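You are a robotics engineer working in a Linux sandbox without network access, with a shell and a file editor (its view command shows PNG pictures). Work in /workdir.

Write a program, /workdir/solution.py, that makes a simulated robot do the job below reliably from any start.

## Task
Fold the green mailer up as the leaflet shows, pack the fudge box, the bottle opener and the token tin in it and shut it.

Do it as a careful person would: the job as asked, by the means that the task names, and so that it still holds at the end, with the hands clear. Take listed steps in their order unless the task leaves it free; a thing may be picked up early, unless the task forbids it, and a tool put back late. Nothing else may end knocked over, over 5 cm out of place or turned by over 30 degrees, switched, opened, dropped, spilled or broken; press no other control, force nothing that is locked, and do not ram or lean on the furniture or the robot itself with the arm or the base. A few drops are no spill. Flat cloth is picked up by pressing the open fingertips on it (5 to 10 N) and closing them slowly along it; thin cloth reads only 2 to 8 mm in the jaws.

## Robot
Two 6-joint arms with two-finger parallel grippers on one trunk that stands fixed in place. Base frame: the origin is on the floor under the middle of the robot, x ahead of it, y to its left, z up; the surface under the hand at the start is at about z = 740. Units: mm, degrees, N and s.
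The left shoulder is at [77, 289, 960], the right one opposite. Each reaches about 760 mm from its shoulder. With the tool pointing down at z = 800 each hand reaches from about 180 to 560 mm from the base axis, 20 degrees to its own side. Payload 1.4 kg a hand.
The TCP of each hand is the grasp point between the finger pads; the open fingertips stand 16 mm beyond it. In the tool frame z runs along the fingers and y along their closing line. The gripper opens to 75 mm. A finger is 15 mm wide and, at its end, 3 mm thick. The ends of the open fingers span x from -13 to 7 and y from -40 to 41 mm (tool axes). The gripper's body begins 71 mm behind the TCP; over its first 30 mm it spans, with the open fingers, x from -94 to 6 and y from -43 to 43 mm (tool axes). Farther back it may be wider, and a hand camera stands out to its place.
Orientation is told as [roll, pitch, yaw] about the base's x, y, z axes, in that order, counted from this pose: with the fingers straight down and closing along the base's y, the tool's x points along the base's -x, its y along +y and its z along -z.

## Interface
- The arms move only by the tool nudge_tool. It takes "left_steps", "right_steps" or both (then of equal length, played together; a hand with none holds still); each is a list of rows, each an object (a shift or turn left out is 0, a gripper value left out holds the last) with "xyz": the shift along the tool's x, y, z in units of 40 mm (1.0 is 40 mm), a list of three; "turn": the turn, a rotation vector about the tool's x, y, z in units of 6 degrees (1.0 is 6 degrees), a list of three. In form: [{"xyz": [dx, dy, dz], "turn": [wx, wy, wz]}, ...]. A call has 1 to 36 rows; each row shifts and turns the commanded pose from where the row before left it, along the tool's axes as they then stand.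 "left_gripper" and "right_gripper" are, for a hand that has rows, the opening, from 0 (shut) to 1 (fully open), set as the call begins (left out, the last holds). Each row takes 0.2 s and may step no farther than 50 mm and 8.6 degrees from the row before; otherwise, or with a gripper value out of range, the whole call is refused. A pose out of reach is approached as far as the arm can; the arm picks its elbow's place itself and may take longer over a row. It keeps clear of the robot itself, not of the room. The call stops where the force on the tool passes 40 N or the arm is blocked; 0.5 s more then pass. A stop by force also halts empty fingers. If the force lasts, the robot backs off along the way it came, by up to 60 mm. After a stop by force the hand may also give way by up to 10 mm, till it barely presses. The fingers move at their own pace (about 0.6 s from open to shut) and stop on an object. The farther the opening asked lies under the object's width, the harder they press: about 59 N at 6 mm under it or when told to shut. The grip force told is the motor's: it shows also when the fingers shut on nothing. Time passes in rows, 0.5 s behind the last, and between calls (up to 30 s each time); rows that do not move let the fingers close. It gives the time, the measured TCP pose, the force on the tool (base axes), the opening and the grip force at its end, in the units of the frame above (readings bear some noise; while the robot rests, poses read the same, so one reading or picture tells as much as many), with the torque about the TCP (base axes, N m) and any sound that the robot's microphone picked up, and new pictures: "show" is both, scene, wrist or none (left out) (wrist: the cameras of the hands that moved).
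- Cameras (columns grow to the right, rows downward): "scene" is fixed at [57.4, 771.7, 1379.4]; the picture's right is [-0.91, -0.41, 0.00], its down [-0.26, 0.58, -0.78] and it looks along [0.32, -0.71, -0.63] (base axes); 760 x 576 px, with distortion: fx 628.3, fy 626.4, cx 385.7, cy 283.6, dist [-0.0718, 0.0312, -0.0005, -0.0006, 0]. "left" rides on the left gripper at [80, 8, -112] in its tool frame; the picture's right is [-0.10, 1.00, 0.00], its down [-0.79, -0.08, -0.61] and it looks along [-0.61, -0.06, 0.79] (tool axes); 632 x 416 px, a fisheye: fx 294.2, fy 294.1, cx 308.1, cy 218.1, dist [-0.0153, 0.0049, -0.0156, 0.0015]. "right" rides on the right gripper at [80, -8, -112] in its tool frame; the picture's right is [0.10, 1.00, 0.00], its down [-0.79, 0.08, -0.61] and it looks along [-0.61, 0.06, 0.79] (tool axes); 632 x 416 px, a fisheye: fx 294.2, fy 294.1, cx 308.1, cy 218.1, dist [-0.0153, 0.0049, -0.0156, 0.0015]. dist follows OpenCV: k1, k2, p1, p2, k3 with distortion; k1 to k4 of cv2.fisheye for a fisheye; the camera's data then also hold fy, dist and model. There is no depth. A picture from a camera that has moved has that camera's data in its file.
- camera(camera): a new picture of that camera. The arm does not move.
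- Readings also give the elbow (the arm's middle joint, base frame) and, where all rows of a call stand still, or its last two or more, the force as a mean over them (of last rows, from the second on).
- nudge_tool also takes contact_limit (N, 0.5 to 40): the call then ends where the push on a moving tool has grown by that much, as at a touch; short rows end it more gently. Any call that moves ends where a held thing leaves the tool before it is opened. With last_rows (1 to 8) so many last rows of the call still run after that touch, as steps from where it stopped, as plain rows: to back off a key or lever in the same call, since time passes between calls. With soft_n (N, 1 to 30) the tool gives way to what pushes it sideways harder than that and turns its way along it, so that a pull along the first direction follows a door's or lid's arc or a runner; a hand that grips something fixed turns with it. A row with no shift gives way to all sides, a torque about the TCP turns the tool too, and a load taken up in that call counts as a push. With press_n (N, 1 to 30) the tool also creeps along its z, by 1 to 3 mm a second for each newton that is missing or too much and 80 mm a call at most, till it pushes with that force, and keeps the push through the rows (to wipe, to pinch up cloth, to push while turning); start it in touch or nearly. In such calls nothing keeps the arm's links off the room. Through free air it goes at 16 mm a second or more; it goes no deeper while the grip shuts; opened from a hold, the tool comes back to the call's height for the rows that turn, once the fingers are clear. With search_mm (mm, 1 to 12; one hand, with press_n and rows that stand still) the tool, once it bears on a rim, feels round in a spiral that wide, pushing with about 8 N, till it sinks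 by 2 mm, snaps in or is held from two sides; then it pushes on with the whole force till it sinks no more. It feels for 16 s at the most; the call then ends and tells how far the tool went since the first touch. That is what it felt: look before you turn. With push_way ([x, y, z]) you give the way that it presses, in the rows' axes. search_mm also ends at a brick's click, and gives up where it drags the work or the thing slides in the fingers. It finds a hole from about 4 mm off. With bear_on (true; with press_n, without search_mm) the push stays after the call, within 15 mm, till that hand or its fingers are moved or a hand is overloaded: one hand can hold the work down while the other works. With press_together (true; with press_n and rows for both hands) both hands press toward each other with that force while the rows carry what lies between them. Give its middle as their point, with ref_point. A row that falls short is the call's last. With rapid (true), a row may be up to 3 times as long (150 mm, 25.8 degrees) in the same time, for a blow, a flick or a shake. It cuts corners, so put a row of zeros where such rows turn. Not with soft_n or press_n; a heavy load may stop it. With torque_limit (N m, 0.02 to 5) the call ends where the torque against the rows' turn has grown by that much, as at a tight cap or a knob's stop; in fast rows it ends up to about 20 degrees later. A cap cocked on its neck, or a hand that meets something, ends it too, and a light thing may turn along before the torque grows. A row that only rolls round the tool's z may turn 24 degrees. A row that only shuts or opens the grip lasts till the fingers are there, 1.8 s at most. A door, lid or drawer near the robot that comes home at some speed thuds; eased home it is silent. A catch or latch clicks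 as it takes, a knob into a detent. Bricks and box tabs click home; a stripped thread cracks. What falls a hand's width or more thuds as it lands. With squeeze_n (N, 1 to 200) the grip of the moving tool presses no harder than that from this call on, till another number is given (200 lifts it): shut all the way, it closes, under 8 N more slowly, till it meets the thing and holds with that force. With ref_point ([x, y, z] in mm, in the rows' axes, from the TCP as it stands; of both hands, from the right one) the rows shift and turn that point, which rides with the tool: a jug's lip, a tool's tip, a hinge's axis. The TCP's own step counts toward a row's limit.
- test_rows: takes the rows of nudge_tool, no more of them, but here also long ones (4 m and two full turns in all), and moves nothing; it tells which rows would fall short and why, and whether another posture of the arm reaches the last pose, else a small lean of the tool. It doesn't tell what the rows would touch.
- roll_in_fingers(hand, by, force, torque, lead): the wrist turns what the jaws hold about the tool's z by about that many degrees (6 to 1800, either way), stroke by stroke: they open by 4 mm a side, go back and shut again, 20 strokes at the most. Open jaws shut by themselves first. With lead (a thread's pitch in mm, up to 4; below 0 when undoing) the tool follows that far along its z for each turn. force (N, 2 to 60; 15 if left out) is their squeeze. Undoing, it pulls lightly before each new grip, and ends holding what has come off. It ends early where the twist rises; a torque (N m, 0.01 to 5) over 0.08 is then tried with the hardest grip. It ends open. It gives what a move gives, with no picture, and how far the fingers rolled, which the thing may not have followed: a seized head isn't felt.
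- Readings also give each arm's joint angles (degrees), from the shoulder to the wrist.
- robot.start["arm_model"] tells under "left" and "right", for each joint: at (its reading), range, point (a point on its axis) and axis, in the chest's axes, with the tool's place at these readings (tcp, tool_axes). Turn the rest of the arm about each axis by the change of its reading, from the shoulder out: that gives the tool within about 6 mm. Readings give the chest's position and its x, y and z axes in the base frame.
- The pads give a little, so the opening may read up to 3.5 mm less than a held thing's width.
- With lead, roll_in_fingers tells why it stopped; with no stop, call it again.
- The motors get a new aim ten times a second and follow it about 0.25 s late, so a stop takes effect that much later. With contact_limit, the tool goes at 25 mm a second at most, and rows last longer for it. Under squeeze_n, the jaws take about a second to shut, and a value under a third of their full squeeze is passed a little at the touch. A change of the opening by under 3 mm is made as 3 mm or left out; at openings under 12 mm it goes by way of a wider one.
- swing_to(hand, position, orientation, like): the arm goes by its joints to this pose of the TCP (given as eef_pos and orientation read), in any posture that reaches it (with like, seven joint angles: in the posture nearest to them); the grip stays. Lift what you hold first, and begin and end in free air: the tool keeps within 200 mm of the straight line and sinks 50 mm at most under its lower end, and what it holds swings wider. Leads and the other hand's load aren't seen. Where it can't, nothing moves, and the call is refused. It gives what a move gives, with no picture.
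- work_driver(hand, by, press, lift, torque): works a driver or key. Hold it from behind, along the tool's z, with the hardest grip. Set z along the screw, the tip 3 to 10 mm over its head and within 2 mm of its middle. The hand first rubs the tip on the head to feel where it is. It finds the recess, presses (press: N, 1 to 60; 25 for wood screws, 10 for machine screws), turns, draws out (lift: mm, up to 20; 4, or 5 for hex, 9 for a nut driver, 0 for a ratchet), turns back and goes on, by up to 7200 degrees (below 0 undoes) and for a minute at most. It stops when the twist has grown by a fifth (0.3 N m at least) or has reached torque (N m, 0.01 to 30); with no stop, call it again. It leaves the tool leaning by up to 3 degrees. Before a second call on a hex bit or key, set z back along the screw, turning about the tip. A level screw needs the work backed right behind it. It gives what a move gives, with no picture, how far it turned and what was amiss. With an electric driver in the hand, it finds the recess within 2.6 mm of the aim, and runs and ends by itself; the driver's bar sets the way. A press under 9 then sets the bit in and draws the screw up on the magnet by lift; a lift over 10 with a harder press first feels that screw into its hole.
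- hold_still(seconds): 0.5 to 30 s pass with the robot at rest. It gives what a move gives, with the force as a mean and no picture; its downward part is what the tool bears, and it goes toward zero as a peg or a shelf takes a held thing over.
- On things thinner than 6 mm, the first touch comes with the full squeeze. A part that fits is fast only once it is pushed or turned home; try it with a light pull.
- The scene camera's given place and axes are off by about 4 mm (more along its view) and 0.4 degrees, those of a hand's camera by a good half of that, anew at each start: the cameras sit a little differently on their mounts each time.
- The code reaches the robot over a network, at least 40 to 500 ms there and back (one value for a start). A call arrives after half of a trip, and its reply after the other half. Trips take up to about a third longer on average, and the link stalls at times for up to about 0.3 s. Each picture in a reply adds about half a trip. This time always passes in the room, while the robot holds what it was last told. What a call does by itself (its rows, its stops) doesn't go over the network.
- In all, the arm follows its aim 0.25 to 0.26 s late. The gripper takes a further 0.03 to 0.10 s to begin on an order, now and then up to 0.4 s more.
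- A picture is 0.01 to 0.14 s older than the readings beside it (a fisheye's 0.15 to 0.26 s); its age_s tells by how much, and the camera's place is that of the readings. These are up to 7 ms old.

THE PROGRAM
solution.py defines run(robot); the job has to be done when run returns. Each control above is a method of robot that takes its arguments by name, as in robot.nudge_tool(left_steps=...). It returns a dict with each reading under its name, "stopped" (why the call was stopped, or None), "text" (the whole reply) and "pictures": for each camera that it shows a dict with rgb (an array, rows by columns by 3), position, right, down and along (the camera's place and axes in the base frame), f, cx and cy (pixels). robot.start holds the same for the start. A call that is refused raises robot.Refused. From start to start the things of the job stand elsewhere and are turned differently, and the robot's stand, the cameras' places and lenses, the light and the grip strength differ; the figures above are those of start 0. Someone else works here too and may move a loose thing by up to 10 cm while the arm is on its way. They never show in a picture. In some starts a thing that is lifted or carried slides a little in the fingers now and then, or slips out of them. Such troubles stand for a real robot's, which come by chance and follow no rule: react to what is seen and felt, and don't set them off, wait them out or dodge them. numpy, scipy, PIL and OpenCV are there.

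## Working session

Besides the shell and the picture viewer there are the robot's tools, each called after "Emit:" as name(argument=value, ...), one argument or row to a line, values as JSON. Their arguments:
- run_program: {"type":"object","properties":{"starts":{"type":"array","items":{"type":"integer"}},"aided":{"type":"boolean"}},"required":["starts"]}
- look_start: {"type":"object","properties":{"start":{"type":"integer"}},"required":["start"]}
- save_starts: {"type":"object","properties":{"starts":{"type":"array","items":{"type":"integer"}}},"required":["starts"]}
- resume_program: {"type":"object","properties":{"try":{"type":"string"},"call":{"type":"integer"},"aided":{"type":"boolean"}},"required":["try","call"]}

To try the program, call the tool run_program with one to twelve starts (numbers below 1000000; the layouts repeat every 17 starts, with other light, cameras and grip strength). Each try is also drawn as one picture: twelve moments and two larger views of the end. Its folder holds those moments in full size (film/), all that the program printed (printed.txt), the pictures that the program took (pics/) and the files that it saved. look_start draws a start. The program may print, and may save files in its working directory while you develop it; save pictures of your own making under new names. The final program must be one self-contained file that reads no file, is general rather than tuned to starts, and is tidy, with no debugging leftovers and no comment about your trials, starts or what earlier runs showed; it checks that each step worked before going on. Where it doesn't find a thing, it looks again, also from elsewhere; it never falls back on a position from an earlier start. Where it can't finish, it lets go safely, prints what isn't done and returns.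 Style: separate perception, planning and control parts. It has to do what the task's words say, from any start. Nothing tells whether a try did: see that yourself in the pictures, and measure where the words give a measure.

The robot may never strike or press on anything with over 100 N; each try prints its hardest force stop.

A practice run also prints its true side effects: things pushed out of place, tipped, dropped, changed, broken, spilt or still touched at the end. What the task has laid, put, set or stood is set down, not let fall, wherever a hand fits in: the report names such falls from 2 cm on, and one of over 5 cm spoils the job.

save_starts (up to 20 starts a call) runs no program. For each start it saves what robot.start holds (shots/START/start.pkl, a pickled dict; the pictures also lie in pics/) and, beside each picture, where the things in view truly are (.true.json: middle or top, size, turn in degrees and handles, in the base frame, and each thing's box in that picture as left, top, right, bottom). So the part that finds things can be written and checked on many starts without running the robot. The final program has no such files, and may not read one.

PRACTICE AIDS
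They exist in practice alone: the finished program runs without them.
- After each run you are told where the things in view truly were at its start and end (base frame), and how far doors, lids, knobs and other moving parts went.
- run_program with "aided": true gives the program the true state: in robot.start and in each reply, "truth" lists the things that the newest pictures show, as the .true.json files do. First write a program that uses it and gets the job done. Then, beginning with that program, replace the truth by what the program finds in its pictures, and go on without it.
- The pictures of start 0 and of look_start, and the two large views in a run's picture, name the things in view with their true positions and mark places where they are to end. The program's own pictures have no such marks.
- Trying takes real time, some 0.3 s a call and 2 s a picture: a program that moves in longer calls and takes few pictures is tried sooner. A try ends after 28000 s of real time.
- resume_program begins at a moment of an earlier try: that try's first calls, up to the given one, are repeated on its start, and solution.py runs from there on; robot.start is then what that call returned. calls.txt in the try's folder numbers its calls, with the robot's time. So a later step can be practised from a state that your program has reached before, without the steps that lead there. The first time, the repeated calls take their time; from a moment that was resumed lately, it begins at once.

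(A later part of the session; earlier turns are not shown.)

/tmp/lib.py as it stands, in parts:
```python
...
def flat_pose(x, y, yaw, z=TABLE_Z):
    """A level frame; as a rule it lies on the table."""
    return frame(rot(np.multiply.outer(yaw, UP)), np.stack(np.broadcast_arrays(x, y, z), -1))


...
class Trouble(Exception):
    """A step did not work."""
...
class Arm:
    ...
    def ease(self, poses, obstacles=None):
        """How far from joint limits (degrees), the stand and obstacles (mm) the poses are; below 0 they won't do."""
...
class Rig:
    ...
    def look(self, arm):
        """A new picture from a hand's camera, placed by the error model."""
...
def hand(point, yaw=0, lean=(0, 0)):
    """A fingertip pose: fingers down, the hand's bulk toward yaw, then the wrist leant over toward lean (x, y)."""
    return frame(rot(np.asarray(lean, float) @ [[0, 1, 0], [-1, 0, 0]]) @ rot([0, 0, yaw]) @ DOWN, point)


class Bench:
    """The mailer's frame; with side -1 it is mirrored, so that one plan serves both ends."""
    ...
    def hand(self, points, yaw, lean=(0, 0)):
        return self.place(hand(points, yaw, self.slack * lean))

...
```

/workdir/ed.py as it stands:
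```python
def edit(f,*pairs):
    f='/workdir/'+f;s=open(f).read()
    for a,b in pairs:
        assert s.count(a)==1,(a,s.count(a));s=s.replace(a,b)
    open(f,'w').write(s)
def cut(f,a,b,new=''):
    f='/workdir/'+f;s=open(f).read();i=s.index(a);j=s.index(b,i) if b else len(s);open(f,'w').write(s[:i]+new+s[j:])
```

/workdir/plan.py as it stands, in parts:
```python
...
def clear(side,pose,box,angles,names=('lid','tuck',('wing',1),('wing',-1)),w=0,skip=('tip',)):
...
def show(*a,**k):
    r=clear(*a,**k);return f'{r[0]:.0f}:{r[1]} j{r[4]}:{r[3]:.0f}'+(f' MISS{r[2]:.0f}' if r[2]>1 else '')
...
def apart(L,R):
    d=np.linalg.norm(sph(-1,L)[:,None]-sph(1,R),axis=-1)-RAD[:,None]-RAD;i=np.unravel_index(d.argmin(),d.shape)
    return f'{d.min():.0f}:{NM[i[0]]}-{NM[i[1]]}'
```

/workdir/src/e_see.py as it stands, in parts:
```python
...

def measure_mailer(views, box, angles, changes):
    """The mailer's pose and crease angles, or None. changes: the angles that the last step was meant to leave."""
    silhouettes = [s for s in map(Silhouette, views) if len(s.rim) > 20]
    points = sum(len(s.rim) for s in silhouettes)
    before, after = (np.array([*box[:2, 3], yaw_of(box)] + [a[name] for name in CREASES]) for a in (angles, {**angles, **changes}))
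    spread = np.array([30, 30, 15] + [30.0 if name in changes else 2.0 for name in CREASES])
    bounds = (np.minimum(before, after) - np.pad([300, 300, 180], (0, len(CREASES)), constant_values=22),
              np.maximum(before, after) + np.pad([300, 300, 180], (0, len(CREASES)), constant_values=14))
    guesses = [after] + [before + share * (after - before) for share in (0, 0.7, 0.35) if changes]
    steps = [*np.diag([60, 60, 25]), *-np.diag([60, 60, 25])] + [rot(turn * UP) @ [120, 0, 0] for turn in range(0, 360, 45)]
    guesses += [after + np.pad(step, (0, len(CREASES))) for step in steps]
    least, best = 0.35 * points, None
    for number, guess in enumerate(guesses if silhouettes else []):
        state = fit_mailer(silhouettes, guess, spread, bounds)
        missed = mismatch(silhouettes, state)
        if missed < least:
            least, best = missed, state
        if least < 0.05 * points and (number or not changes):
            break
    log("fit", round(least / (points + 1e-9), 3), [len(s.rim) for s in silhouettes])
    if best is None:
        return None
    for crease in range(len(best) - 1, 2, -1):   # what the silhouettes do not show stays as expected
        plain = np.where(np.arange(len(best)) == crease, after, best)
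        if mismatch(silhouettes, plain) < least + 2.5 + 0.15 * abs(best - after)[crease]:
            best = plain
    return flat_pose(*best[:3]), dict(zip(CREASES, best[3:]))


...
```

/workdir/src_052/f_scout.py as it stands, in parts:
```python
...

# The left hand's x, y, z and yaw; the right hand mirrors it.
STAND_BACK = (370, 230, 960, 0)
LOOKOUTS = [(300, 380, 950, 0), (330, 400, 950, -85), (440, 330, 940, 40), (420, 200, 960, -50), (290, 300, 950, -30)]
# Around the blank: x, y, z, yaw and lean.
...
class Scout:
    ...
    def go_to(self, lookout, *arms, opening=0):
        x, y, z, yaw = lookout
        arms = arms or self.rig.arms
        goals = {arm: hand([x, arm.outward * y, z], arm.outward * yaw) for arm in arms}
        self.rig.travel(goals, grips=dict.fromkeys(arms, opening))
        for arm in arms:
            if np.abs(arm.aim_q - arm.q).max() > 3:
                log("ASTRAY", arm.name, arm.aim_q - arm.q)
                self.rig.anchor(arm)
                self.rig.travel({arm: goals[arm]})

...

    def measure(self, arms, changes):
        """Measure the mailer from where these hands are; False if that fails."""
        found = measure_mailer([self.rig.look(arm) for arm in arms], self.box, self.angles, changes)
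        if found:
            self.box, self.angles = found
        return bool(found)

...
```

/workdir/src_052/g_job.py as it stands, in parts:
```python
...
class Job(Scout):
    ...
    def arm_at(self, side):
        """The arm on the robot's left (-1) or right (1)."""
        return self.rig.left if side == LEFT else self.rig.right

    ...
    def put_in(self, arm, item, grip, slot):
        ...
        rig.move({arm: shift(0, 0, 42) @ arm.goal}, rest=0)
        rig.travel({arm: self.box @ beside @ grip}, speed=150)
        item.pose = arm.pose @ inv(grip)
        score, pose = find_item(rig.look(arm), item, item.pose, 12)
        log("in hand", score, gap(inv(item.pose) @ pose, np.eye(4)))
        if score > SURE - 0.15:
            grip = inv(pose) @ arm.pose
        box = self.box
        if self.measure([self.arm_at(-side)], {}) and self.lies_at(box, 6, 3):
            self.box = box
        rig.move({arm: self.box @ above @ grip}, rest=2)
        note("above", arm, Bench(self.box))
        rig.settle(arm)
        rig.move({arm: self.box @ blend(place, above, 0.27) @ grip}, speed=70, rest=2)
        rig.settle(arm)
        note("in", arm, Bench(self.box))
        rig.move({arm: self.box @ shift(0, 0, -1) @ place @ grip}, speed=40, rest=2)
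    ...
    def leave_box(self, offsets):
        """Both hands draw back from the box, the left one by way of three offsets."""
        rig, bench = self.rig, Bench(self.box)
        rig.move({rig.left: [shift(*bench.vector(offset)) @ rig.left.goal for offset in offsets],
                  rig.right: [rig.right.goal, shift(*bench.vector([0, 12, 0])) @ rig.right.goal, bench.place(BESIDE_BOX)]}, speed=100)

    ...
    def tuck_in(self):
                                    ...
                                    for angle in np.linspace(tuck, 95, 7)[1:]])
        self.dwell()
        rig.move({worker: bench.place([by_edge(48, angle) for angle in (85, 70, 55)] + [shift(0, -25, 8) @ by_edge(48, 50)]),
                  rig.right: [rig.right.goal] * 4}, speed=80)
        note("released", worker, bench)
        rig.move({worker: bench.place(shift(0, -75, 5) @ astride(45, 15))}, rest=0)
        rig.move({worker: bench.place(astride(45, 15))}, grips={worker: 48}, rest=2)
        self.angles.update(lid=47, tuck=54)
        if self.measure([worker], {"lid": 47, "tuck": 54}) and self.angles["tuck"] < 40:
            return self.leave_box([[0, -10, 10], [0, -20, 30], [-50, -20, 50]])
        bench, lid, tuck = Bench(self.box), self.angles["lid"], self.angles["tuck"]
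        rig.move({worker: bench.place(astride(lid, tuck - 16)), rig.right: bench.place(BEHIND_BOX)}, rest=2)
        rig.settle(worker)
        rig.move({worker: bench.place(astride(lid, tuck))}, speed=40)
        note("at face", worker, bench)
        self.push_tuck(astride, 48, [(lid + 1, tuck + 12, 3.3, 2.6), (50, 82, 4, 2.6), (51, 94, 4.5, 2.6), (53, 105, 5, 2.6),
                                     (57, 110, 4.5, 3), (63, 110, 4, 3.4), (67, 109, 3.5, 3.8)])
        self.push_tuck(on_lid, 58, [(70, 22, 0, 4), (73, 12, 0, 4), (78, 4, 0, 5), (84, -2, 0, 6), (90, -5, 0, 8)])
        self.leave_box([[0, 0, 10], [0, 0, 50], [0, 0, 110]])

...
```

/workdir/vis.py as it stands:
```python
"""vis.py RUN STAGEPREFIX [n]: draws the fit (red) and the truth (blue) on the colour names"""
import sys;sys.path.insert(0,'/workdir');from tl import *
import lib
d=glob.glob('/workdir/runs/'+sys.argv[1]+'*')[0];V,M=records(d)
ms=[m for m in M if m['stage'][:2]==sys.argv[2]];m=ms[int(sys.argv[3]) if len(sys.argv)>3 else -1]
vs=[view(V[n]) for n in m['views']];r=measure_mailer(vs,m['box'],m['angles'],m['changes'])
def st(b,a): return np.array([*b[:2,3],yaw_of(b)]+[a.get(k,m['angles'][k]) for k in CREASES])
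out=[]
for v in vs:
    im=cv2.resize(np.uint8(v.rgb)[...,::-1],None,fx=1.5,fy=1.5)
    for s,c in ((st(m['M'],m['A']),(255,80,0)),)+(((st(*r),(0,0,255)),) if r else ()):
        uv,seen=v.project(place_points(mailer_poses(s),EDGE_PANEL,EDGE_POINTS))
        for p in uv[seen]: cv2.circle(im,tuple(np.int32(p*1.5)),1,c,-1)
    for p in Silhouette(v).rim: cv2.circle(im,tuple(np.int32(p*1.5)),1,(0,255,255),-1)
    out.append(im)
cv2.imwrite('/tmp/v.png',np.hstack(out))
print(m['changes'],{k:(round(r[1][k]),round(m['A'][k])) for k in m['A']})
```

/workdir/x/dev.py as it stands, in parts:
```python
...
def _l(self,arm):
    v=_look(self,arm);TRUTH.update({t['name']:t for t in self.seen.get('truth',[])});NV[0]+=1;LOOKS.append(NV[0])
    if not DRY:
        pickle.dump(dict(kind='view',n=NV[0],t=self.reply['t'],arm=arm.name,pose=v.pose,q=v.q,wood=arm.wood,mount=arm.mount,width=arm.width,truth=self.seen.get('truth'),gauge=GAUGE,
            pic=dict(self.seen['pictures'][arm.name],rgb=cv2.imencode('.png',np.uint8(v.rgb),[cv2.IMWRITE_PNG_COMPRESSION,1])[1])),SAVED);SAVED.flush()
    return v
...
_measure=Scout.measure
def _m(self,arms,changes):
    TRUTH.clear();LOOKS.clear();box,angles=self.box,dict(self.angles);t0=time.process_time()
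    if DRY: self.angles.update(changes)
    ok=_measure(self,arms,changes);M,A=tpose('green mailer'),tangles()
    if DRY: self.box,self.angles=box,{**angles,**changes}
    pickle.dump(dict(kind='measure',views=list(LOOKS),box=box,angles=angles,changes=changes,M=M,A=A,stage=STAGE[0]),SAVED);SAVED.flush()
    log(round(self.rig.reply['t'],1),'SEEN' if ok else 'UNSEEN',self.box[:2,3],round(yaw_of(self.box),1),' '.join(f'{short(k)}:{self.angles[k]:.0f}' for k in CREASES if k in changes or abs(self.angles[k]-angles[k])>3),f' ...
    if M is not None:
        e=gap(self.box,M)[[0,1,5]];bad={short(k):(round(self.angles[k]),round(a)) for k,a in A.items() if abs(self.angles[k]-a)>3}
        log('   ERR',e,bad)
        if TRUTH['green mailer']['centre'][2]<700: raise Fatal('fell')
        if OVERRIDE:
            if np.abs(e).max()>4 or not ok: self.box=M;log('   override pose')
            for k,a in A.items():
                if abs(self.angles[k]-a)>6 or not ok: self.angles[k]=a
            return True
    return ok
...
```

```bash
cd /workdir && python3 - <<'E'
from ed import *
edit('src/e_see.py',
('''def measure_mailer(views, box, angles, changes):
    """The mailer's pose and crease angles, or None. changes: the angles that the last step was meant to leave."""''',
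'''def measure_mailer(views, box, angles, changes, most):
    """The mailer's pose and crease angles, or None if more than the share "most" of its outline does not fit.

    changes: the angles that the last step was meant to leave.
    """'''),
('least, best = 0.35 * points, None','least, best = most * points, None'))
edit('src/f_scout.py',
('''# The left hand's x, y, z and yaw; the right hand mirrors it.
STAND_BACK = (370, 230, 960, 0)
LOOKOUTS = [(300, 380, 950, 0), (330, 400, 950, -85), (440, 330, 940, 40), (420, 200, 960, -50), (290, 300, 950, -30)]''',
'''# The left hand's x, y, z, yaw and lean; the right hand mirrors it.
STAND_BACK, OVERHEAD = (370, 230, 960, 0, 0), (490, 210, 980, -45, -15)
LOOKOUTS = [(300, 380, 950, 0, 0), (330, 400, 950, -85, 0), (440, 330, 940, 40, 0), (420, 200, 960, -50, 0), (290, 300, 950, -30, 0)]'''),
('x, y, z, yaw = lookout','x, y, z, yaw, lean = lookout'),
('hand([x, arm.outward * y, z], arm.outward * yaw) for','hand([x, arm.outward * y, z], arm.outward * yaw, (lean, 0)) for'))
cut('src/f_scout.py','    def measure(self, arms, changes):',None,'') if 0 else None
s=open('src/f_scout.py').read();i=s.index('    def measure(self, arms, changes):')
s=s[:i]+'''    def measure(self, views, changes, most=0.25):
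        """Take the mailer's pose and crease angles from views; False if they do not fit well enough."""
        found = measure_mailer(views, self.box, self.angles, changes, most)
        if found:
            self.box, self.angles = found
        return bool(found)

    def locate(self, changes):
        """Stand back and measure the mailer; while it fits badly, look from elsewhere too."""
        views = []
        for lookout, most in ((STAND_BACK, 0.11), (OVERHEAD, 0.2), (LOOKOUTS[-1], 0.27), (LOOKOUTS[0], 0.33)):
            self.go_to(lookout)
            views = views[-2:] + [self.rig.look(arm) for arm in self.rig.arms]
            if self.measure(views, changes, most):
                if lookout != STAND_BACK:
                    self.go_to(STAND_BACK)
                return
        raise Trouble("the mailer is not found")
'''
open('src/f_scout.py','w').write(s)
edit('src/g_job.py',
('self.measure([self.arm_at(-side)], {})','self.measure([rig.look(self.arm_at(-side))], {})'),
('''        if self.measure([worker], {"lid": 47, "tuck": 54}) and self.angles["tuck"] < 40:
            return self.leave_box([[0, -10, 10], [0, -20, 30], [-50, -20, 50]])
        bench, lid, tuck = Bench(self.box), self.angles["lid"], self.angles["tuck"]
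''','''        if self.measure([rig.look(worker)], {"lid": 47, "tuck": 54}) and self.angles["tuck"] < 34:
            return self.leave_box([[0, -10, 10], [0, -20, 30], [-50, -20, 50]])
        bench, lid, tuck = Bench(self.box), self.angles["lid"], np.clip(self.angles["tuck"], 48, 60)
'''))
edit('x/dev.py',
('''def _m(self,arms,changes):
    TRUTH.clear();LOOKS.clear();''','''def _m(self,views,changes,most=0.25):
    TRUTH.clear();[TRUTH.update(v.truth) for v in views];LOOKS[:]=[v.n for v in views];'''),
('ok=_measure(self,arms,changes);','ok=_measure(self,views,changes,most);'),
('NV[0]+=1;LOOKS.append(NV[0])',"NV[0]+=1;v.n=NV[0];v.truth={t['name']:t for t in self.seen.get('truth',[])}"))
edit('ev.py',("m['changes'])\n        if r","m['changes'],0.33)\n        if r"))
edit('vis.py',("m['angles'],m['changes'])","m['angles'],m['changes'],0.33)"))
E
./mk -16 0 99 free | tail -30; python3 - <<'E'
from plan import *
L=hand([490,210,980],-45,(-15,0));R=hand([490,-210,980],45,(-15,0));print(apart(L,R),ARM[-1].ease(L[None]),ARM[1].ease(R[None]))
for lid in(-6,20,50): print(show(-1,L,flat_pose(470,40,-90),dict(back=90,lid=lid)))
E
```

```text
done 934
dry ok 430 calls 934 s
turn_square:move({arm: way}, speed=120, rest=2) => right lid:cam=0 tuck:cam=4 ('wing', -1):cam=1
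put_in:move({arm: box @ shift(0, 0, -1) @ place @ grip} => left lid:finger=9 | right lid:finger=8
put_in:move({arm: box @ above @ grip}, grips={arm: arm. => left lid:finger=6 | right lid:finger=7
crease_lid:move({arm: pose(*stage)}, push={arm: -max(0, sta => right tuck:finger=5 | right tuck:finger=0
go:move({arm: [hold(arm, *stage) for stage in stage => left lid:finger=1 tuck:finger=0 ('wing', -1):finger=8 | right lid:finger=1 tuck:finger=0 ('wing', 1):finger=8
fold_wings:move({arm: arm.goal @ shift(0, 0, -36) for arm i => left tuck:finger=0 | right lid:finger=8 tuck:finger=0
back_box:move({right: [shift(*bench.vector([x, 12, 0])) @ => right lid:finger=9
back_box:move({right: stand, left: start}, speed=40) => right lid:finger=1 | left tuck:finger=9
push_tuck:steer({left: bench.place([hold(*stage[:2]) for s => left tuck:finger=7 | right lid:finger=1 | left tuck:finger=9 | left tuck:finger=4 | right lid:finger=0 | left tuck:finger=0 | left
leave_box:move({left: [shift(*bench.vector(offset)) @ left => right lid:finger=0 ('wing', 1):finger=9 | 20 bodyA-bodyB | left lid:finger=0 tuck:finger=0
tuck_in:move({worker: bench.place([by_edge(48, angle) fo => left tuck:finger=4 | right lid:finger=1
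tuck_in:move({worker: bench.place(astride(lid, tuck - 16 => right lid:finger=0

254:j5m-j5m [9.] [9.]
91:finger-tuck j4:14
85:finger-tuck j4:14
99: j4:14
```

Emit:
run_program(
  starts=[85,87,88,90],
  aided=true,
)

```text
start 85: the program ran to its end; ended at 873 s after 530 calls; force stops 0; side effects: none; picture: runs/053_start85/film.png
truly, at the start (base frame, mm): green mailer middle [362.0, 49.0, 741.0], turned 65.0 degrees; fudge box middle [244.0, 335.0, 748.0], turned -111.0 degrees; green mailer inside top [359.0, 50.0, 743.0], turned 65.0 degrees; bottle opener middle [499.0, -297.0, 748.0], turned -38.0 degrees; token tin middle [206.0, -227.0, 748.0], turned -25.0 degrees; green mailer left wall top middle [292.0, -100.0, 741.0], turned to 0.0 degrees (shut 90.0, open 0.0); green mailer left inner wall middle [277.0, -131.0, 741.0], turned to 0.0 degrees (shut 90.0, open 0.0); green mailer left outer wall middle [307.0, -69.0, 741.0], turned to -0.0 degrees (shut 90.0, open 0.0); green mailer left front ear middle [391.0, -99.0, 741.0], turned to -0.0 degrees (shut 90.0, open 0.0); green mailer right back ear middle [334.0, 196.0, 741.0], turned to 0.0 degrees (shut 90.0, open 0.0); green mailer back wall middle [281.0, 88.0, 741.0], turned to -0.0 degrees (shut 90.0, open 0.0); green mailer left back ear middle [230.0, -22.0, 741.0], turned to 0.0 degrees (shut 90.0, open 0.0); green mailer right lid wing middle [247.0, 226.0, 741.0], turned to 0.0 degrees (shut 90.0, open 0.0); green mailer lid middle [200.0, 126.0, 741.0], turned to -0.0 degrees (shut 90.0, open 0.0); green mailer right outer wall middle [418.0, 166.0, 741.0], turned to -0.0 degrees (shut 90.0, open 0.0); green mailer right wall top middle [433.0, 198.0, 741.0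], turned to 0.0 degrees (shut 90.0, open 0.0)
truly, at the end (base frame, mm): green mailer middle [431.0, 1.0, 741.0], turned -89.0 degrees; fudge box middle [454.0, 32.0, 751.0], turned 91.0 degrees; green mailer inside top [435.0, 1.0, 743.0], turned -89.0 degrees; bottle opener middle [408.0, 19.0, 751.0], turned 93.0 degrees; token tin middle [206.0, -227.0, 748.0], turned -25.0 degrees; green mailer left lid wing middle [493.0, 113.0, 862.0], turned to 0.2 degrees (shut 90.0, open 0.0); green mailer right lid wing middle [497.0, -108.0, 862.0], turned to 0.1 degrees (shut 90.0, open 0.0); green mailer left wall top middle [429.0, 96.0, 804.0], turned to 93.8 degrees (shut 90.0, open 0.0); green mailer right wall top middle [433.0, -94.0, 804.0], turned to 93.4 degrees (shut 90.0, open 0.0); green mailer left outer wall middle [429.0, 99.0, 773.0], turned to 89.6 degrees (shut 90.0, open 0.0); green mailer right outer wall middle [433.0, -98.0, 773.0], turned to 89.6 degrees (shut 90.0, open 0.0); green mailer left inner wall middle [429.0, 92.0, 773.0], turned to 85.6 degrees (shut 90.0, open 0.0); green mailer right inner wall middle [433.0, -90.0, 773.0], turned to 86.0 degrees (shut 90.0, open 0.0); green mailer tuck flap middle [493.0, 2.0, 946.0], turned to 17.8 degrees (shut 90.0, open 0.0); green mailer lid middle [495.0, 2.0, 862.0], turned to -3.5 degrees (shut 90.0, open 0.0); green mailer front wall middle [372.0, 0.0, 773.0], turned to 89.1 degrees (shut 90.0, open 0.0)
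truly, parts that move: green mailer left wall top turns from 90 (shut) to 0 (open) degrees: 0 at the start, -0.2 to 99.6 on the way, 93.8 at the end; green mailer left inner wall turns from 90 (shut) to 0 (open) degrees: 0 at the start, -0.1 to 109.8 on the way, 85.6 at the end; green mailer left outer wall turns from 90 (shut) to 0 (open) degrees: -0 at the start, -0.2 to 90.4 on the way, 89.6 at the end; green mailer left front ear turns from 90 (shut) to 0 (open) degrees: -0 at the start, -51.2 to 144.6 on the way, 89.5 at the end; green mailer right back ear turns from 90 (shut) to 0 (open) degrees: 0 at the start, -75.2 to 145.4 on the way, 89.5 at the end; green mailer back wall turns from 90 (shut) to 0 (open) degrees: -0 at the start, -0.1 to 160.3 on the way, 89.3 at the end; green mailer left back ear turns from 90 (shut) to 0 (open) degrees: 0 at the start, -75.2 to 148.4 on the way, 89.5 at the end; green mailer right lid wing turns from 90 (shut) to 0 (open) degrees: 0 at the start, -0.1 to 0.1 on the way, 0.1 at the end
failed 13 pack the token tin it did not work to pack the token tin

start 87: the program ran to its end; ended at 1116 s after 648 calls; force stops 0; side effects: none; picture: runs/053_start87/film.png
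truly, at the start (base frame, mm): green mailer middle [480.0, 88.0, 741.0], turned 176.0 degrees; fudge box middle [513.0, 330.0, 748.0], turned -172.0 degrees; green mailer inside top [480.0, 84.0, 743.0], turned 176.0 degrees; bottle opener middle [519.0, -334.0, 748.0], turned 176.0 degrees; token tin middle [366.0, -216.0, 748.0], turned 48.0 degrees; green mailer right wall top middle [315.0, 98.0, 741.0], turned to 0.0 degrees (shut 90.0, open 0.0); green mailer right inner wall middle [281.0, 101.0, 741.0], turned to 0.0 degrees (shut 90.0, open 0.0); green mailer right outer wall middle [350.0, 96.0, 741.0], turned to -0.0 degrees (shut 90.0, open 0.0); green mailer right lid wing middle [359.0, -85.0, 741.0], turned to 0.0 degrees (shut 90.0, open 0.0); green mailer right front ear middle [365.0, 185.0, 741.0], turned to -0.0 degrees (shut 90.0, open 0.0); green mailer right back ear middle [353.0, 7.0, 741.0], turned to 0.0 degrees (shut 90.0, open 0.0); green mailer tuck flap middle [463.0, -176.0, 741.0], turned to -0.0 degrees (shut 90.0, open 0.0); green mailer lid middle [469.0, -91.0, 741.0], turned to -0.0 degrees (shut 90.0, open 0.0); green mailer front wall middle [486.0, 178.0, 741.0], turned to 0.0 degrees (shut 90.0, open 0.0); green mailer back wall middle [474.0, -2.0, 741.0], turned to -0.0 degrees (shut 90.0, open 0.0); green mailer left lid wing middle [579.0, -99.0, 741.0], turned to 0.0 degrees (shut 90.0, open 0.0)
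truly, at the end (base frame, mm): green mailer left wall top middle [448.0, 102.0, 804.0], turned to 93.6 degrees (shut 90.0, open 0.0); green mailer right wall top middle [438.0, -88.0, 804.0], turned to 93.4 degrees (shut 90.0, open 0.0); green mailer left outer wall middle [448.0, 105.0, 773.0], turned to 89.6 degrees (shut 90.0, open 0.0); green mailer left lid wing middle [449.0, 94.0, 779.0], turned to 89.0 degrees (shut 90.0, open 0.0); green mailer right outer wall middle [437.0, -92.0, 773.0], turned to 89.6 degrees (shut 90.0, open 0.0); green mailer left inner wall middle [448.0, 98.0, 773.0], turned to 85.8 degrees (shut 90.0, open 0.0); green mailer right lid wing middle [439.0, -81.0, 779.0], turned to 89.0 degrees (shut 90.0, open 0.0); green mailer right inner wall middle [438.0, -85.0, 773.0], turned to 85.9 degrees (shut 90.0, open 0.0); green mailer lid middle [443.0, 7.0, 802.0], turned to 91.4 degrees (shut 90.0, open 0.0); green mailer front wall middle [384.0, 10.0, 773.0], turned to 89.4 degrees (shut 90.0, open 0.0); green mailer tuck flap middle [387.0, 10.0, 772.0], turned to 88.1 degrees (shut 90.0, open 0.0); green mailer back wall middle [501.0, 3.0, 773.0], turned to 90.9 degrees (shut 90.0, open 0.0)
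truly, parts that move: green mailer right wall top turns from 90 (shut) to 0 (open) degrees: 0 at the start, -0.2 to 98.1 on the way, 93.4 at the end; green mailer right inner wall turns from 90 (shut) to 0 (open) degrees: 0 at the start, 0 to 111.8 on the way, 85.9 at the end; green mailer right outer wall turns from 90 (shut) to 0 (open) degrees: -0 at the start, -0.1 to 90.8 on the way, 89.6 at the end; green mailer right lid wing turns from 90 (shut) to 0 (open) degrees: 0 at the start, -24.8 to 96.7 on the way, 89 at the end; green mailer right front ear turns from 90 (shut) to 0 (open) degrees: -0 at the start, -52.3 to 149.7 on the way, 89.5 at the end; green mailer right back ear turns from 90 (shut) to 0 (open) degrees: 0 at the start, -74.6 to 141.3 on the way, 89.5 at the end; green mailer tuck flap turns from 90 (shut) to 0 (open) degrees: -0 at the start, -2.5 to 109.6 on the way, 88.1 at the end; green mailer lid turns from 90 (shut) to 0 (open) degrees: -0 at the start, -28.2 to 91.5 on the way, 91.4 at the end
done 1115

start 88: the program ran to its end; ended at 1029 s after 585 calls; force stops 0; side effects: none; picture: runs/053_start88/film.png
truly, at the start (base frame, mm): green mailer middle [362.0, -13.0, 741.0], turned -122.0 degrees; fudge box middle [423.0, 450.0, 748.0], turned 77.0 degrees; green mailer inside top [366.0, -15.0, 743.0], turned -122.0 degrees; bottle opener middle [504.0, -336.0, 748.0], turned -177.0 degrees; token tin middle [307.0, -312.0, 748.0], turned -152.0 degrees; green mailer right back ear middle [373.0, -163.0, 741.0], turned to 0.0 degrees (shut 90.0, open 0.0); green mailer right lid wing middle [456.0, -202.0, 741.0], turned to 0.0 degrees (shut 90.0, open 0.0); green mailer right wall top middle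 [274.0, -152.0, 741.0], turned to 0.0 degrees (shut 90.0, open 0.0); green mailer right inner wall middle [256.0, -181.0, 741.0], turned to 0.0 degrees (shut 90.0, open 0.0); green mailer right outer wall middle [293.0, -123.0, 741.0], turned to -0.0 degrees (shut 90.0, open 0.0); green mailer back wall middle [439.0, -61.0, 741.0], turned to -0.0 degrees (shut 90.0, open 0.0); green mailer lid middle [514.0, -108.0, 741.0], turned to -0.0 degrees (shut 90.0, open 0.0); green mailer right front ear middle [222.0, -68.0, 741.0], turned to -0.0 degrees (shut 90.0, open 0.0); green mailer tuck flap middle [586.0, -154.0, 741.0], turned to -0.0 degrees (shut 90.0, open 0.0); green mailer front wall middle [286.0, 36.0, 741.0], turned to 0.0 degrees (shut 90.0, open 0.0); green mailer left lid wing middle [573.0, -15.0, 741.0], turned to 0.0 degrees (shut 90.0, open 0.0)
truly, at the end (base frame, mm): green mailer left wall top middle [427.0, 113.0, 804.0], turned to 93.5 degrees (shut 90.0, open 0.0); green mailer right wall top middle [417.0, -77.0, 804.0], turned to 93.5 degrees (shut 90.0, open 0.0); green mailer left outer wall middle [427.0, 116.0, 773.0], turned to 89.6 degrees (shut 90.0, open 0.0); green mailer left lid wing middle [427.0, 105.0, 779.0], turned to 89.0 degrees (shut 90.0, open 0.0); green mailer left inner wall middle [426.0, 109.0, 773.0], turned to 85.9 degrees (shut 90.0, open 0.0); green mailer right outer wall middle [417.0, -81.0, 773.0], turned to 89.6 degrees (shut 90.0, open 0.0); green mailer right lid wing middle [418.0, -70.0, 779.0], turned to 89.0 degrees (shut 90.0, open 0.0); green mailer right inner wall middle [417.0, -74.0, 773.0], turned to 85.9 degrees (shut 90.0, open 0.0); green mailer lid middle [422.0, 18.0, 802.0], turned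 to 91.4 degrees (shut 90.0, open 0.0); green mailer front wall middle [363.0, 21.0, 773.0], turned to 89.5 degrees (shut 90.0, open 0.0); green mailer tuck flap middle [366.0, 20.0, 772.0], turned to 88.1 degrees (shut 90.0, open 0.0); green mailer back wall middle [480.0, 15.0, 773.0], turned to 90.9 degrees (shut 90.0, open 0.0)
truly, parts that move: green mailer right back ear turns from 90 (shut) to 0 (open) degrees: 0 at the start, -76.6 to 147.5 on the way, 89.5 at the end; green mailer right lid wing turns from 90 (shut) to 0 (open) degrees: 0 at the start, -24.4 to 96.4 on the way, 89 at the end; green mailer right wall top turns from 90 (shut) to 0 (open) degrees: 0 at the start, 0 to 98.8 on the way, 93.5 at the end; green mailer right inner wall turns from 90 (shut) to 0 (open) degrees: 0 at the start, -0.1 to 111.9 on the way, 85.9 at the end; green mailer right outer wall turns from 90 (shut) to 0 (open) degrees: -0 at the start, -0.1 to 90.4 on the way, 89.6 at the end; green mailer back wall turns from 90 (shut) to 0 (open) degrees: -0 at the start, -0.1 to 160.7 on the way, 90.9 at the end; green mailer lid turns from 90 (shut) to 0 (open) degrees: -0 at the start, -29.2 to 91.4 on the way, 91.4 at the end; green mailer right front ear turns from 90 (shut) to 0 (open) degrees: -0 at the start, -69.5 to 149.3 on the way, 89.5 at the end
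done 1028

start 90: the program ran to its end; ended at 1010 s after 626 calls; force stops 2, the hardest at 40 N; side effects: none; picture: runs/053_start90/film.png
truly, at the start (base frame, mm): green mailer middle [438.0, 137.0, 741.0], turned -97.0 degrees; fudge box middle [392.0, 455.0, 748.0], turned -19.0 degrees; green mailer inside top [442.0, 137.0, 743.0], turned -97.0 degrees; bottle opener middle [437.0, -274.0, 748.0], turned -105.0 degrees; token tin middle [622.0, -96.0, 748.0], turned 67.0 degrees; green mailer right front ear middle [334.0, 29.0, 741.0], turned to -0.0 degrees (shut 90.0, open 0.0); green mailer right inner wall middle [412.0, -60.0, 741.0], turned to 0.0 degrees (shut 90.0, open 0.0); green mailer right wall top middle [416.0, -26.0, 741.0], turned to 0.0 degrees (shut 90.0, open 0.0); green mailer right outer wall middle [421.0, 8.0, 741.0], turned to -0.0 degrees (shut 90.0, open 0.0); green mailer left front ear middle [365.0, 269.0, 741.0], turned to -0.0 degrees (shut 90.0, open 0.0); green mailer front wall middle [348.0, 149.0, 741.0], turned to 0.0 degrees (shut 90.0, open 0.0); green mailer left outer wall middle [455.0, 266.0, 741.0], turned to -0.0 degrees (shut 90.0, open 0.0); green mailer left wall top middle [459.0, 301.0, 741.0], turned to 0.0 degrees (shut 90.0, open 0.0); green mailer left inner wall middle [464.0, 335.0, 741.0], turned to 0.0 degrees (shut 90.0, open 0.0); green mailer right back ear middle [510.0, 6.0, 741.0], turned to 0.0 degrees (shut 90.0, open 0.0); green mailer left back ear middle [542.0, 246.0, 741.0], turned to 0.0 degrees (shut 90.0, open 0.0)
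truly, at the end (base frame, mm): green mailer right wall top middle [419.0, -92.0, 804.0], turned to 93.2 degrees (shut 90.0, open 0.0); green mailer left wall top middle [436.0, 98.0, 804.0], turned to 93.3 degrees (shut 90.0, open 0.0); green mailer right outer wall middle [418.0, -95.0, 773.0], turned to 89.6 degrees (shut 90.0, open 0.0); green mailer right lid wing middle [420.0, -84.0, 779.0], turned to 89.0 degrees (shut 90.0, open 0.0); green mailer left outer wall middle [437.0, 101.0, 773.0], turned to 89.6 degrees (shut 90.0, open 0.0); green mailer right inner wall middle [419.0, -88.0, 773.0], turned to 86.2 degrees (shut 90.0, open 0.0); green mailer left lid wing middle [437.0, 90.0, 779.0], turned to 89.0 degrees (shut 90.0, open 0.0); green mailer left inner wall middle [436.0, 94.0, 773.0], turned to 86.0 degrees (shut 90.0, open 0.0); green mailer lid middle [428.0, 3.0, 802.0], turned to 91.4 degrees (shut 90.0, open 0.0); green mailer front wall middle [369.0, 8.0, 773.0], turned to 89.5 degrees (shut 90.0, open 0.0); green mailer tuck flap middle [372.0, 8.0, 772.0], turned to 88.1 degrees (shut 90.0, open 0.0); green mailer back wall middle [486.0, -2.0, 773.0], turned to 90.9 degrees (shut 90.0, open 0.0)
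truly, parts that move: green mailer right front ear turns from 90 (shut) to 0 (open) degrees: -0 at the start, -70.8 to 148.6 on the way, 89.5 at the end; green mailer right inner wall turns from 90 (shut) to 0 (open) degrees: 0 at the start, 0 to 112.7 on the way, 86.2 at the end; green mailer right wall top turns from 90 (shut) to 0 (open) degrees: 0 at the start, 0 to 97.9 on the way, 93.2 at the end; green mailer right outer wall turns from 90 (shut) to 0 (open) degrees: -0 at the start, -0 to 90.9 on the way, 89.6 at the end; green mailer left front ear turns from 90 (shut) to 0 (open) degrees: -0 at the start, -70.8 to 150.9 on the way, 89.5 at the end; green mailer front wall turns from 90 (shut) to 0 (open) degrees: 0 at the start, -0.1 to 161.7 on the way, 89.5 at the end; green mailer left outer wall turns from 90 (shut) to 0 (open) degrees: -0 at the start, -0.1 to 90.4 on the way, 89.6 at the end; green mailer left wall top turns from 90 (shut) to 0 (open) degrees: 0 at the start, -0.4 to 99.8 on the way, 93.3 at the end
done 1010
```

```bash
cd /workdir; ./sg 053_start85 13 99 "M" | cut -c1-170 | head -24; grep -n "^aside\|^spot [a-z]\|SURVEY" runs/053_start85/log.txt | cut -c1-200; for s in 87 88 90; do echo "## $s"; grep "^==\|STOP\|TROUBLE\|UNSEEN" runs/053_start$s/log.txt | awk '/^==/{printf "%s:%d ", $2, $NF; next}{print "\n   " substr($0,1,110)}' | grep -v STOP; echo; done
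```

```text
== 13 pack the token tin 763.9
aside token tin [338 -228] False
TROUBLE  17 (right hand): the arm was blocked (arm near the robot's body); the commanded pose is now the measured one
777.6 SEEN [418 0.5] -88.5 front:80
   ERR [0.9 0.7 1] {'Lt': [90 94] 'Li': [90 86] 'Rt': [90 93] 'Ri': [90 86]}
aside token tin [338 -228] False
TROUBLE  17 (right hand): the arm was blocked (arm near the robot's body); the commanded pose is now the measured one
791.7 SEEN [418.4 0.7] -88.7 front:84
   ERR [1.2 1 0.8] {'Lt': [90 94] 'Li': [90 86] 'Rt': [90 93] 'Ri': [90 86]}
aside token tin [338 -228] False
TROUBLE  17 (right hand): the arm was blocked (arm near the robot's body); the commanded pose is now the measured one
805.1 SEEN [417.6 -0.1] -88.8 front:88
   ERR [0.4 0.1 0.7] {'Lt': [90 94] 'Li': [90 86] 'Rt': [90 93] 'Ri': [90 86]}
aside token tin [338 -228] False
TROUBLE  16 (right hand): the arm was blocked (arm near the robot's body); the commanded pose is now the measured one
818.5 SEEN [417.7 0.7] -88.7 
   ERR [0.5 0.9 0.8] {'Lt': [90 94] 'Li': [90 86] 'Rt': [90 93] 'Ri': [90 86]}
aside token tin [338 -228] False
TROUBLE  16 (right hand): the arm was blocked (arm near the robot's body); the commanded pose is now the measured one
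832 SEEN [418.3 0.1] -88.6 
   ERR [1.2 0.4 0.9] {'Lt': [90 94] 'Li': [90 86] 'Rt': [90 93] 'Ri': [90 86]}
aside token tin [338 -228] False
TROUBLE  17 (right hand): the arm was blocked (arm near the robot's body); the commanded pose is now the measured one
845.6 SEEN [418.4 0.1] -88.7 
44:spot fudge box 0.79 [231.0, 335.7] 70.0
45:spot bottle opener 0.61 [482.9, -295.5] -36.0
46:spot token tin 0.65 [194.0, -226.0] 0.0
47:SURVEY [348.6, 48.4] 64.47 gauge [-13.8, 2.7, -0.5] {'near': 136.0, 'far': 636.0, 'right': -608.0, 'left': 720.0}
52:aside fudge box [338.0, 492.0] True
60:aside bottle opener [458.0, -420.0] True
367:spot bottle opener 0.39 [404.7, 8.7] 80.0
368:spot bottle opener 0.36 [398.2, 27.5] 88.0
369:spot bottle opener 0.24 [656.3, -8.9] -88.0
370:spot bottle opener 0.22 [657.8, -81.6] 94.0
371:spot bottle opener 0.43 [391.8, 4.1] 92.0
372:spot bottle opener 0.35 [396.6, 21.8] 88.0
378:aside token tin [338.0, -228.0] False
384:aside token tin [338.0, -228.0] False
390:aside token tin [338.0, -228.0] False
396:aside token tin [338.0, -228.0] False
402:aside token tin [338.0, -228.0] False
408:aside token tin [338.0, -228.0] False
414:aside token tin [338.0, -228.0] False
420:aside token tin [338.0, -228.0] False
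## 87
00:100 01:176 02:333 03:391 04:420 05:456 06:487 07:522 08:580 09:640 10:734 11:801 12:843 13:885 14:926 15:957 
   987.8 UNSEEN [430.0, 0.0] -90.0 lid:52 tuck:10 Lw:-11 Rw:-12 cpu 1.2
16:998 17:1034 18:1093 99:1115 

## 88
00:101 01:179 02:268 03:302 04:331 05:368 06:399 07:435 08:494 09:553 10:652 11:716 12:793 13:834 14:874 15:904 16:935 17:973 18:1027 99:1027 

## 90
00:94 

   TROUBLE stopped in row 2 (right hand): the force on the tool passed its limit at 40 N (the readings are from a
01:173 

   TROUBLE stopped in row 4 (left hand): the force on the tool passed its limit at 40 N (the readings are from af
02:258 03:289 04:315 05:350 06:379 07:412 08:466 09:522 10:611 11:671 12:717 13:756 14:790 15:820 
   848.9 UNSEEN [430.0, 0.0] -90.0 lid:52 tuck:14 Lw:-11 Rw:-11 cpu 1.5
16:859 17:893 

   TROUBLE a hand fell short of its pose


18:1009 99:1009 
```

```bash
cd /workdir && cat src/f_plan.py src/d_things.py
```

```text
# ======================================================================
# Planning
# ======================================================================

def distances(points, others):
    """From each point to the nearest of the others."""
    return spatial.cKDTree(others).query(points)[0]


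def panel_edges(box, angles):
    """Points along the edges of the mailer's panels."""
    poses = panel_poses(angles)
    outlines = [apply(box @ poses[name], np.pad(panel[3], ((0, 0), (0, 1)))) for name, panel in PANELS.items()]
    return np.vstack([np.linspace(o, np.roll(o, 1, 0), 6).reshape(-1, 3) for o in outlines])


class Zone:
    """The convex part of the table that spans some points."""

    def __init__(self, points):
        self.sides = spatial.ConvexHull(points[:, :2]).equations

    def distance(self, points):
        return (points[..., :2] @ self.sides[:, :2].T + self.sides[:, 2]).max(-1)


def sideways_pose(table):
    """Where the long walls are folded: the lid lies to the robot's left."""
    return flat_pose(min(max(table.far - 245, table.near + 105), 425), 0, 0)


def square_pose(table):
    """Where all later steps are done: the front wall faces the robot."""
    return flat_pose(np.clip(table.near + 85, 405, 430), 0, -90)


def turning_way(box, table, count=25):
    """Poses that lead the flat blank to its sideways pose, clear of the leaflet."""
    shares, target = np.linspace(0, 1, count), sideways_pose(table)
    x, y = np.linspace(box[:2, 3], target[:2, 3], count).T
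    yaw = (1 - shares) * (wrap(yaw_of(box) + 45) - 45)
    over = np.array([apply(pose, RIM)[:, 0].max() for pose in flat_pose(x, y, yaw)]) - (table.far - 8)
    return flat_pose(x - np.maximum(0, over - max(0, over[0]) * (1 - shares)), y, yaw)


def work_zone(box, table):
    """What the mailer and the hands will sweep over until the packing."""
    for_hands = [apply(sideways_pose(table), [[-20, 420, 0], [110, 420, 0]]),
                 apply(square_pose(table), [[x, y, 0] for x in (-335, 335) for y in (-75, 100)])]
    return Zone(np.vstack([apply(pose, RIM) for pose in turning_way(box, table)] + for_hands))


def drag_spots(boxes, table):
    """A spot on the flat card for each hand: far apart, on the table and in reach all the way."""
    grid = np.mgrid[-210:211:15, -105:271:15].reshape(2, -1).T
    ring = 14 * np.array([[1, 0], [0, 1], [-1, 0], [0, -1]])
    spots = np.array([[*p, BOARD] for p in grid if on_blank(p + ring).all()])
    tracks = np.array([apply(box, spots)[:, :2] for box in boxes])
    on_base = (np.abs(spots[:, :2]) < [110, 70]).all(1)
    worth = []
    for side in (1, -1):
        far = np.linalg.norm(tracks - [60, 300 * side], axis=-1).max(0)
        worth.append(-2 * np.maximum(0, far - 500) - 60 * on_base - 1000 * (tracks[..., 0].min(0) < max(table.near + 30, 305)))
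    apart = np.minimum((tracks[:, :, None, 1] - tracks[:, None, :, 1]).min(0), 300)
    left, right = np.unravel_index((apart + worth[0][:, None] + worth[1] - 0.01 * np.abs(spots).sum(1)).argmax(), apart.shape)
    return spots[left], spots[right]


def plan_turn(arms, box, target):
    """The first arm that can, and its poses that lead the mailer by the front wall toward a target, as far as one grip reaches."""
    boxes = blend(box, target, np.linspace(0, 1, 13))
    ways = np.array([boxes @ hand([along, -61, 42], yaw, (lean, -2)) for along in (35, -35) for yaw in (0, 180) for lean in (0, 10, -10)])
    for arm in arms:
        ease = np.minimum.accumulate(np.minimum(arm.ease(ways), arm.ease(shift(0, 0, 85) @ ways)), axis=1)
        best = np.clip(ease, 0, 25).sum(1) + 1000 * (ease > 0).sum(1)
        if best.max() >= 2000:
            return arm, ways[best.argmax(), ease[best.argmax()] > 0]
    raise Trouble("the front wall is out of reach")


def free_spot(item, arm, table, zone, others):
    """The best place for an item: on the open table, outside the zone, handy for the arm, with a clear way to it."""
    home, here = arm.chain.points[0, :2], item.pose[:2, 3]
    spots = np.mgrid[290:541:12, -540:541:12].reshape(2, -1).T.astype(float)
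    spots = spots[(spots[:, 1] * home[1] > 0) & (table.room(spots) > item.radius + 10)]
    if not len(spots):
        raise Trouble("there is no free place on the table")
    way = distances(np.linspace(here, spots, 12)[1:], others).min(0)
    worth = (2 * np.minimum(zone.distance(spots) - item.radius, 15)
             + np.minimum(distances(spots, others) - item.radius, 40) + 0.3 * np.minimum(way - item.radius, 5)
             - 0.5 * np.maximum(0, np.linalg.norm(spots - home, axis=1) - 420) - 0.3 * np.maximum(0, 330 - spots[:, 0])
             - 0.02 * np.linalg.norm(spots - here, axis=1))
    return spots[worth.argmax()]


def plan_drag(arm, item, spot, obstacles):
    """Fingertip poses that pull an item toward a spot by its top."""
    start = item.pose[:2, 3]
    end = start + (spot - start) * min(1, 160 / np.linalg.norm(spot - start))
    track = np.linspace([*start, TABLE_Z + item.height + 3], [*end, TABLE_Z + item.height + 3], 5)
    options = [(turn, more) for turn in (0, -45, 45, -90, 90) for more in (0, 8, -12, -24)]
    ways = np.array([hand(track, arm.bearing(start) + turn, arm.easy_lean(track, more)) for turn, more in options]) @ shift(-5, 0, 0)
    ease = np.minimum(arm.ease(ways, obstacles).min(1), arm.ease(shift(0, 0, 65) @ ways[:, 0], obstacles))
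    best = (np.minimum(ease, 8) - np.abs(options) @ [0.01, 0.1]).argmax()
    if ease[best] < -5:
        raise Trouble(f"the {item.name} is out of reach")
    return ways[best]


def plan_carry(arm, item, grips, targets, obstacles, bulk=None):
    """The grip and the target pose that suit the arm best, or None; bulk is the way the hand has to face at the target."""
    picks = item.pose @ grips
    at_pick = np.minimum(arm.ease(picks, obstacles), arm.ease(shift(0, 0, 65) @ picks, obstacles))
    places = targets[:, None] @ grips
    usable = np.broadcast_to(at_pick > 0, places.shape[:2]).copy()
    if bulk is not None:
        usable &= -places[..., :3, 0] @ bulk > 0.99
    if not usable.any():
        return None
    target, grip = np.nonzero(usable)
    ease = np.minimum(np.minimum(at_pick[grip], arm.ease(places[usable], obstacles if bulk is None else None)), 25)
    best = (ease - 10 * np.linalg.norm(grips[grip, :2, 2], axis=1) - 0.1 * target).argmax()
    return (grips[grip[best]], targets[target[best]]) if ease[best] > 0 else None


# ======================================================================
# The things to pack
# ======================================================================

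class Item:
    """A flat thing; x runs along it. slot is its place in the box, tilt how it is leant going in."""
    height = 17

    def __init__(self, name, size, parts, grip_width, grip_at, slot, tilt, lead=3):
        self.name, (self.length, self.width), self.parts = name, size, parts
        self.grip_width, self.grip_at, self.slot, self.tilt = grip_width, grip_at, slot, tilt
        self.lead = lead   # how far the grip lies toward the hand's camera
        self.round = self.length == self.width
        self.radius = self.length / 2 + (0 if self.round else 5)
        self.turns = np.arange(0, 360, 20 if self.round else 180)
        self.pose = None

    @property
    def side(self):
        return LEFT if self.pose[1, 3] > 60 else RIGHT

    def footprint(self):
        return apply(self.pose, np.pad(outline_points(np.vstack([part.outlines[0] for part in self.parts]), 12), ((0, 0), (0, 1))))[:, :2]

    def grips(self, pitches):
        """Fingertip poses in the item's frame, leant toward the hand's bulk by these angles."""
        return np.array([frame(rot([0, 0, turn]), (self.grip_at, 0, 0))
                         @ hand([-self.lead, 0, 5.5 + np.sin(np.radians(pitch)) * (13 if pitch > 0 else -7)], 0, (pitch, 0))
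                         for turn in self.turns for pitch in pitches])


Part = namedtuple("Part", "colours weight outlines bottom top")


def things_to_pack():
    def oblong(first, last, width):
        return [[(first, -width / 2), (last, -width / 2), (last, width / 2), (first, width / 2)]]

    disc = [26.5 * rot(np.outer(np.arange(0, 360, 15), UP))[:, :2, 0]]
    return [Item("fudge box", (100, 48), [Part([CREAM], 1, oblong(-50, 50, 48), 5, 17)], 48, 0, (-28, 23), 15, lead=8),
            Item("bottle opener", (114, 34), [Part([BROWN], 0.7, oblong(-57, 21, 24), 2, 15),
                                              Part([GREY, CREAM], 0.35, oblong(21, 57, 34), 7, 10)], 26, -6, (-20, -22), 0),
            Item("token tin", (53, 53), [Part([RED, BROWN], 1, disc, 0, 17)], 53, 0, (53, 21), 16)]
```

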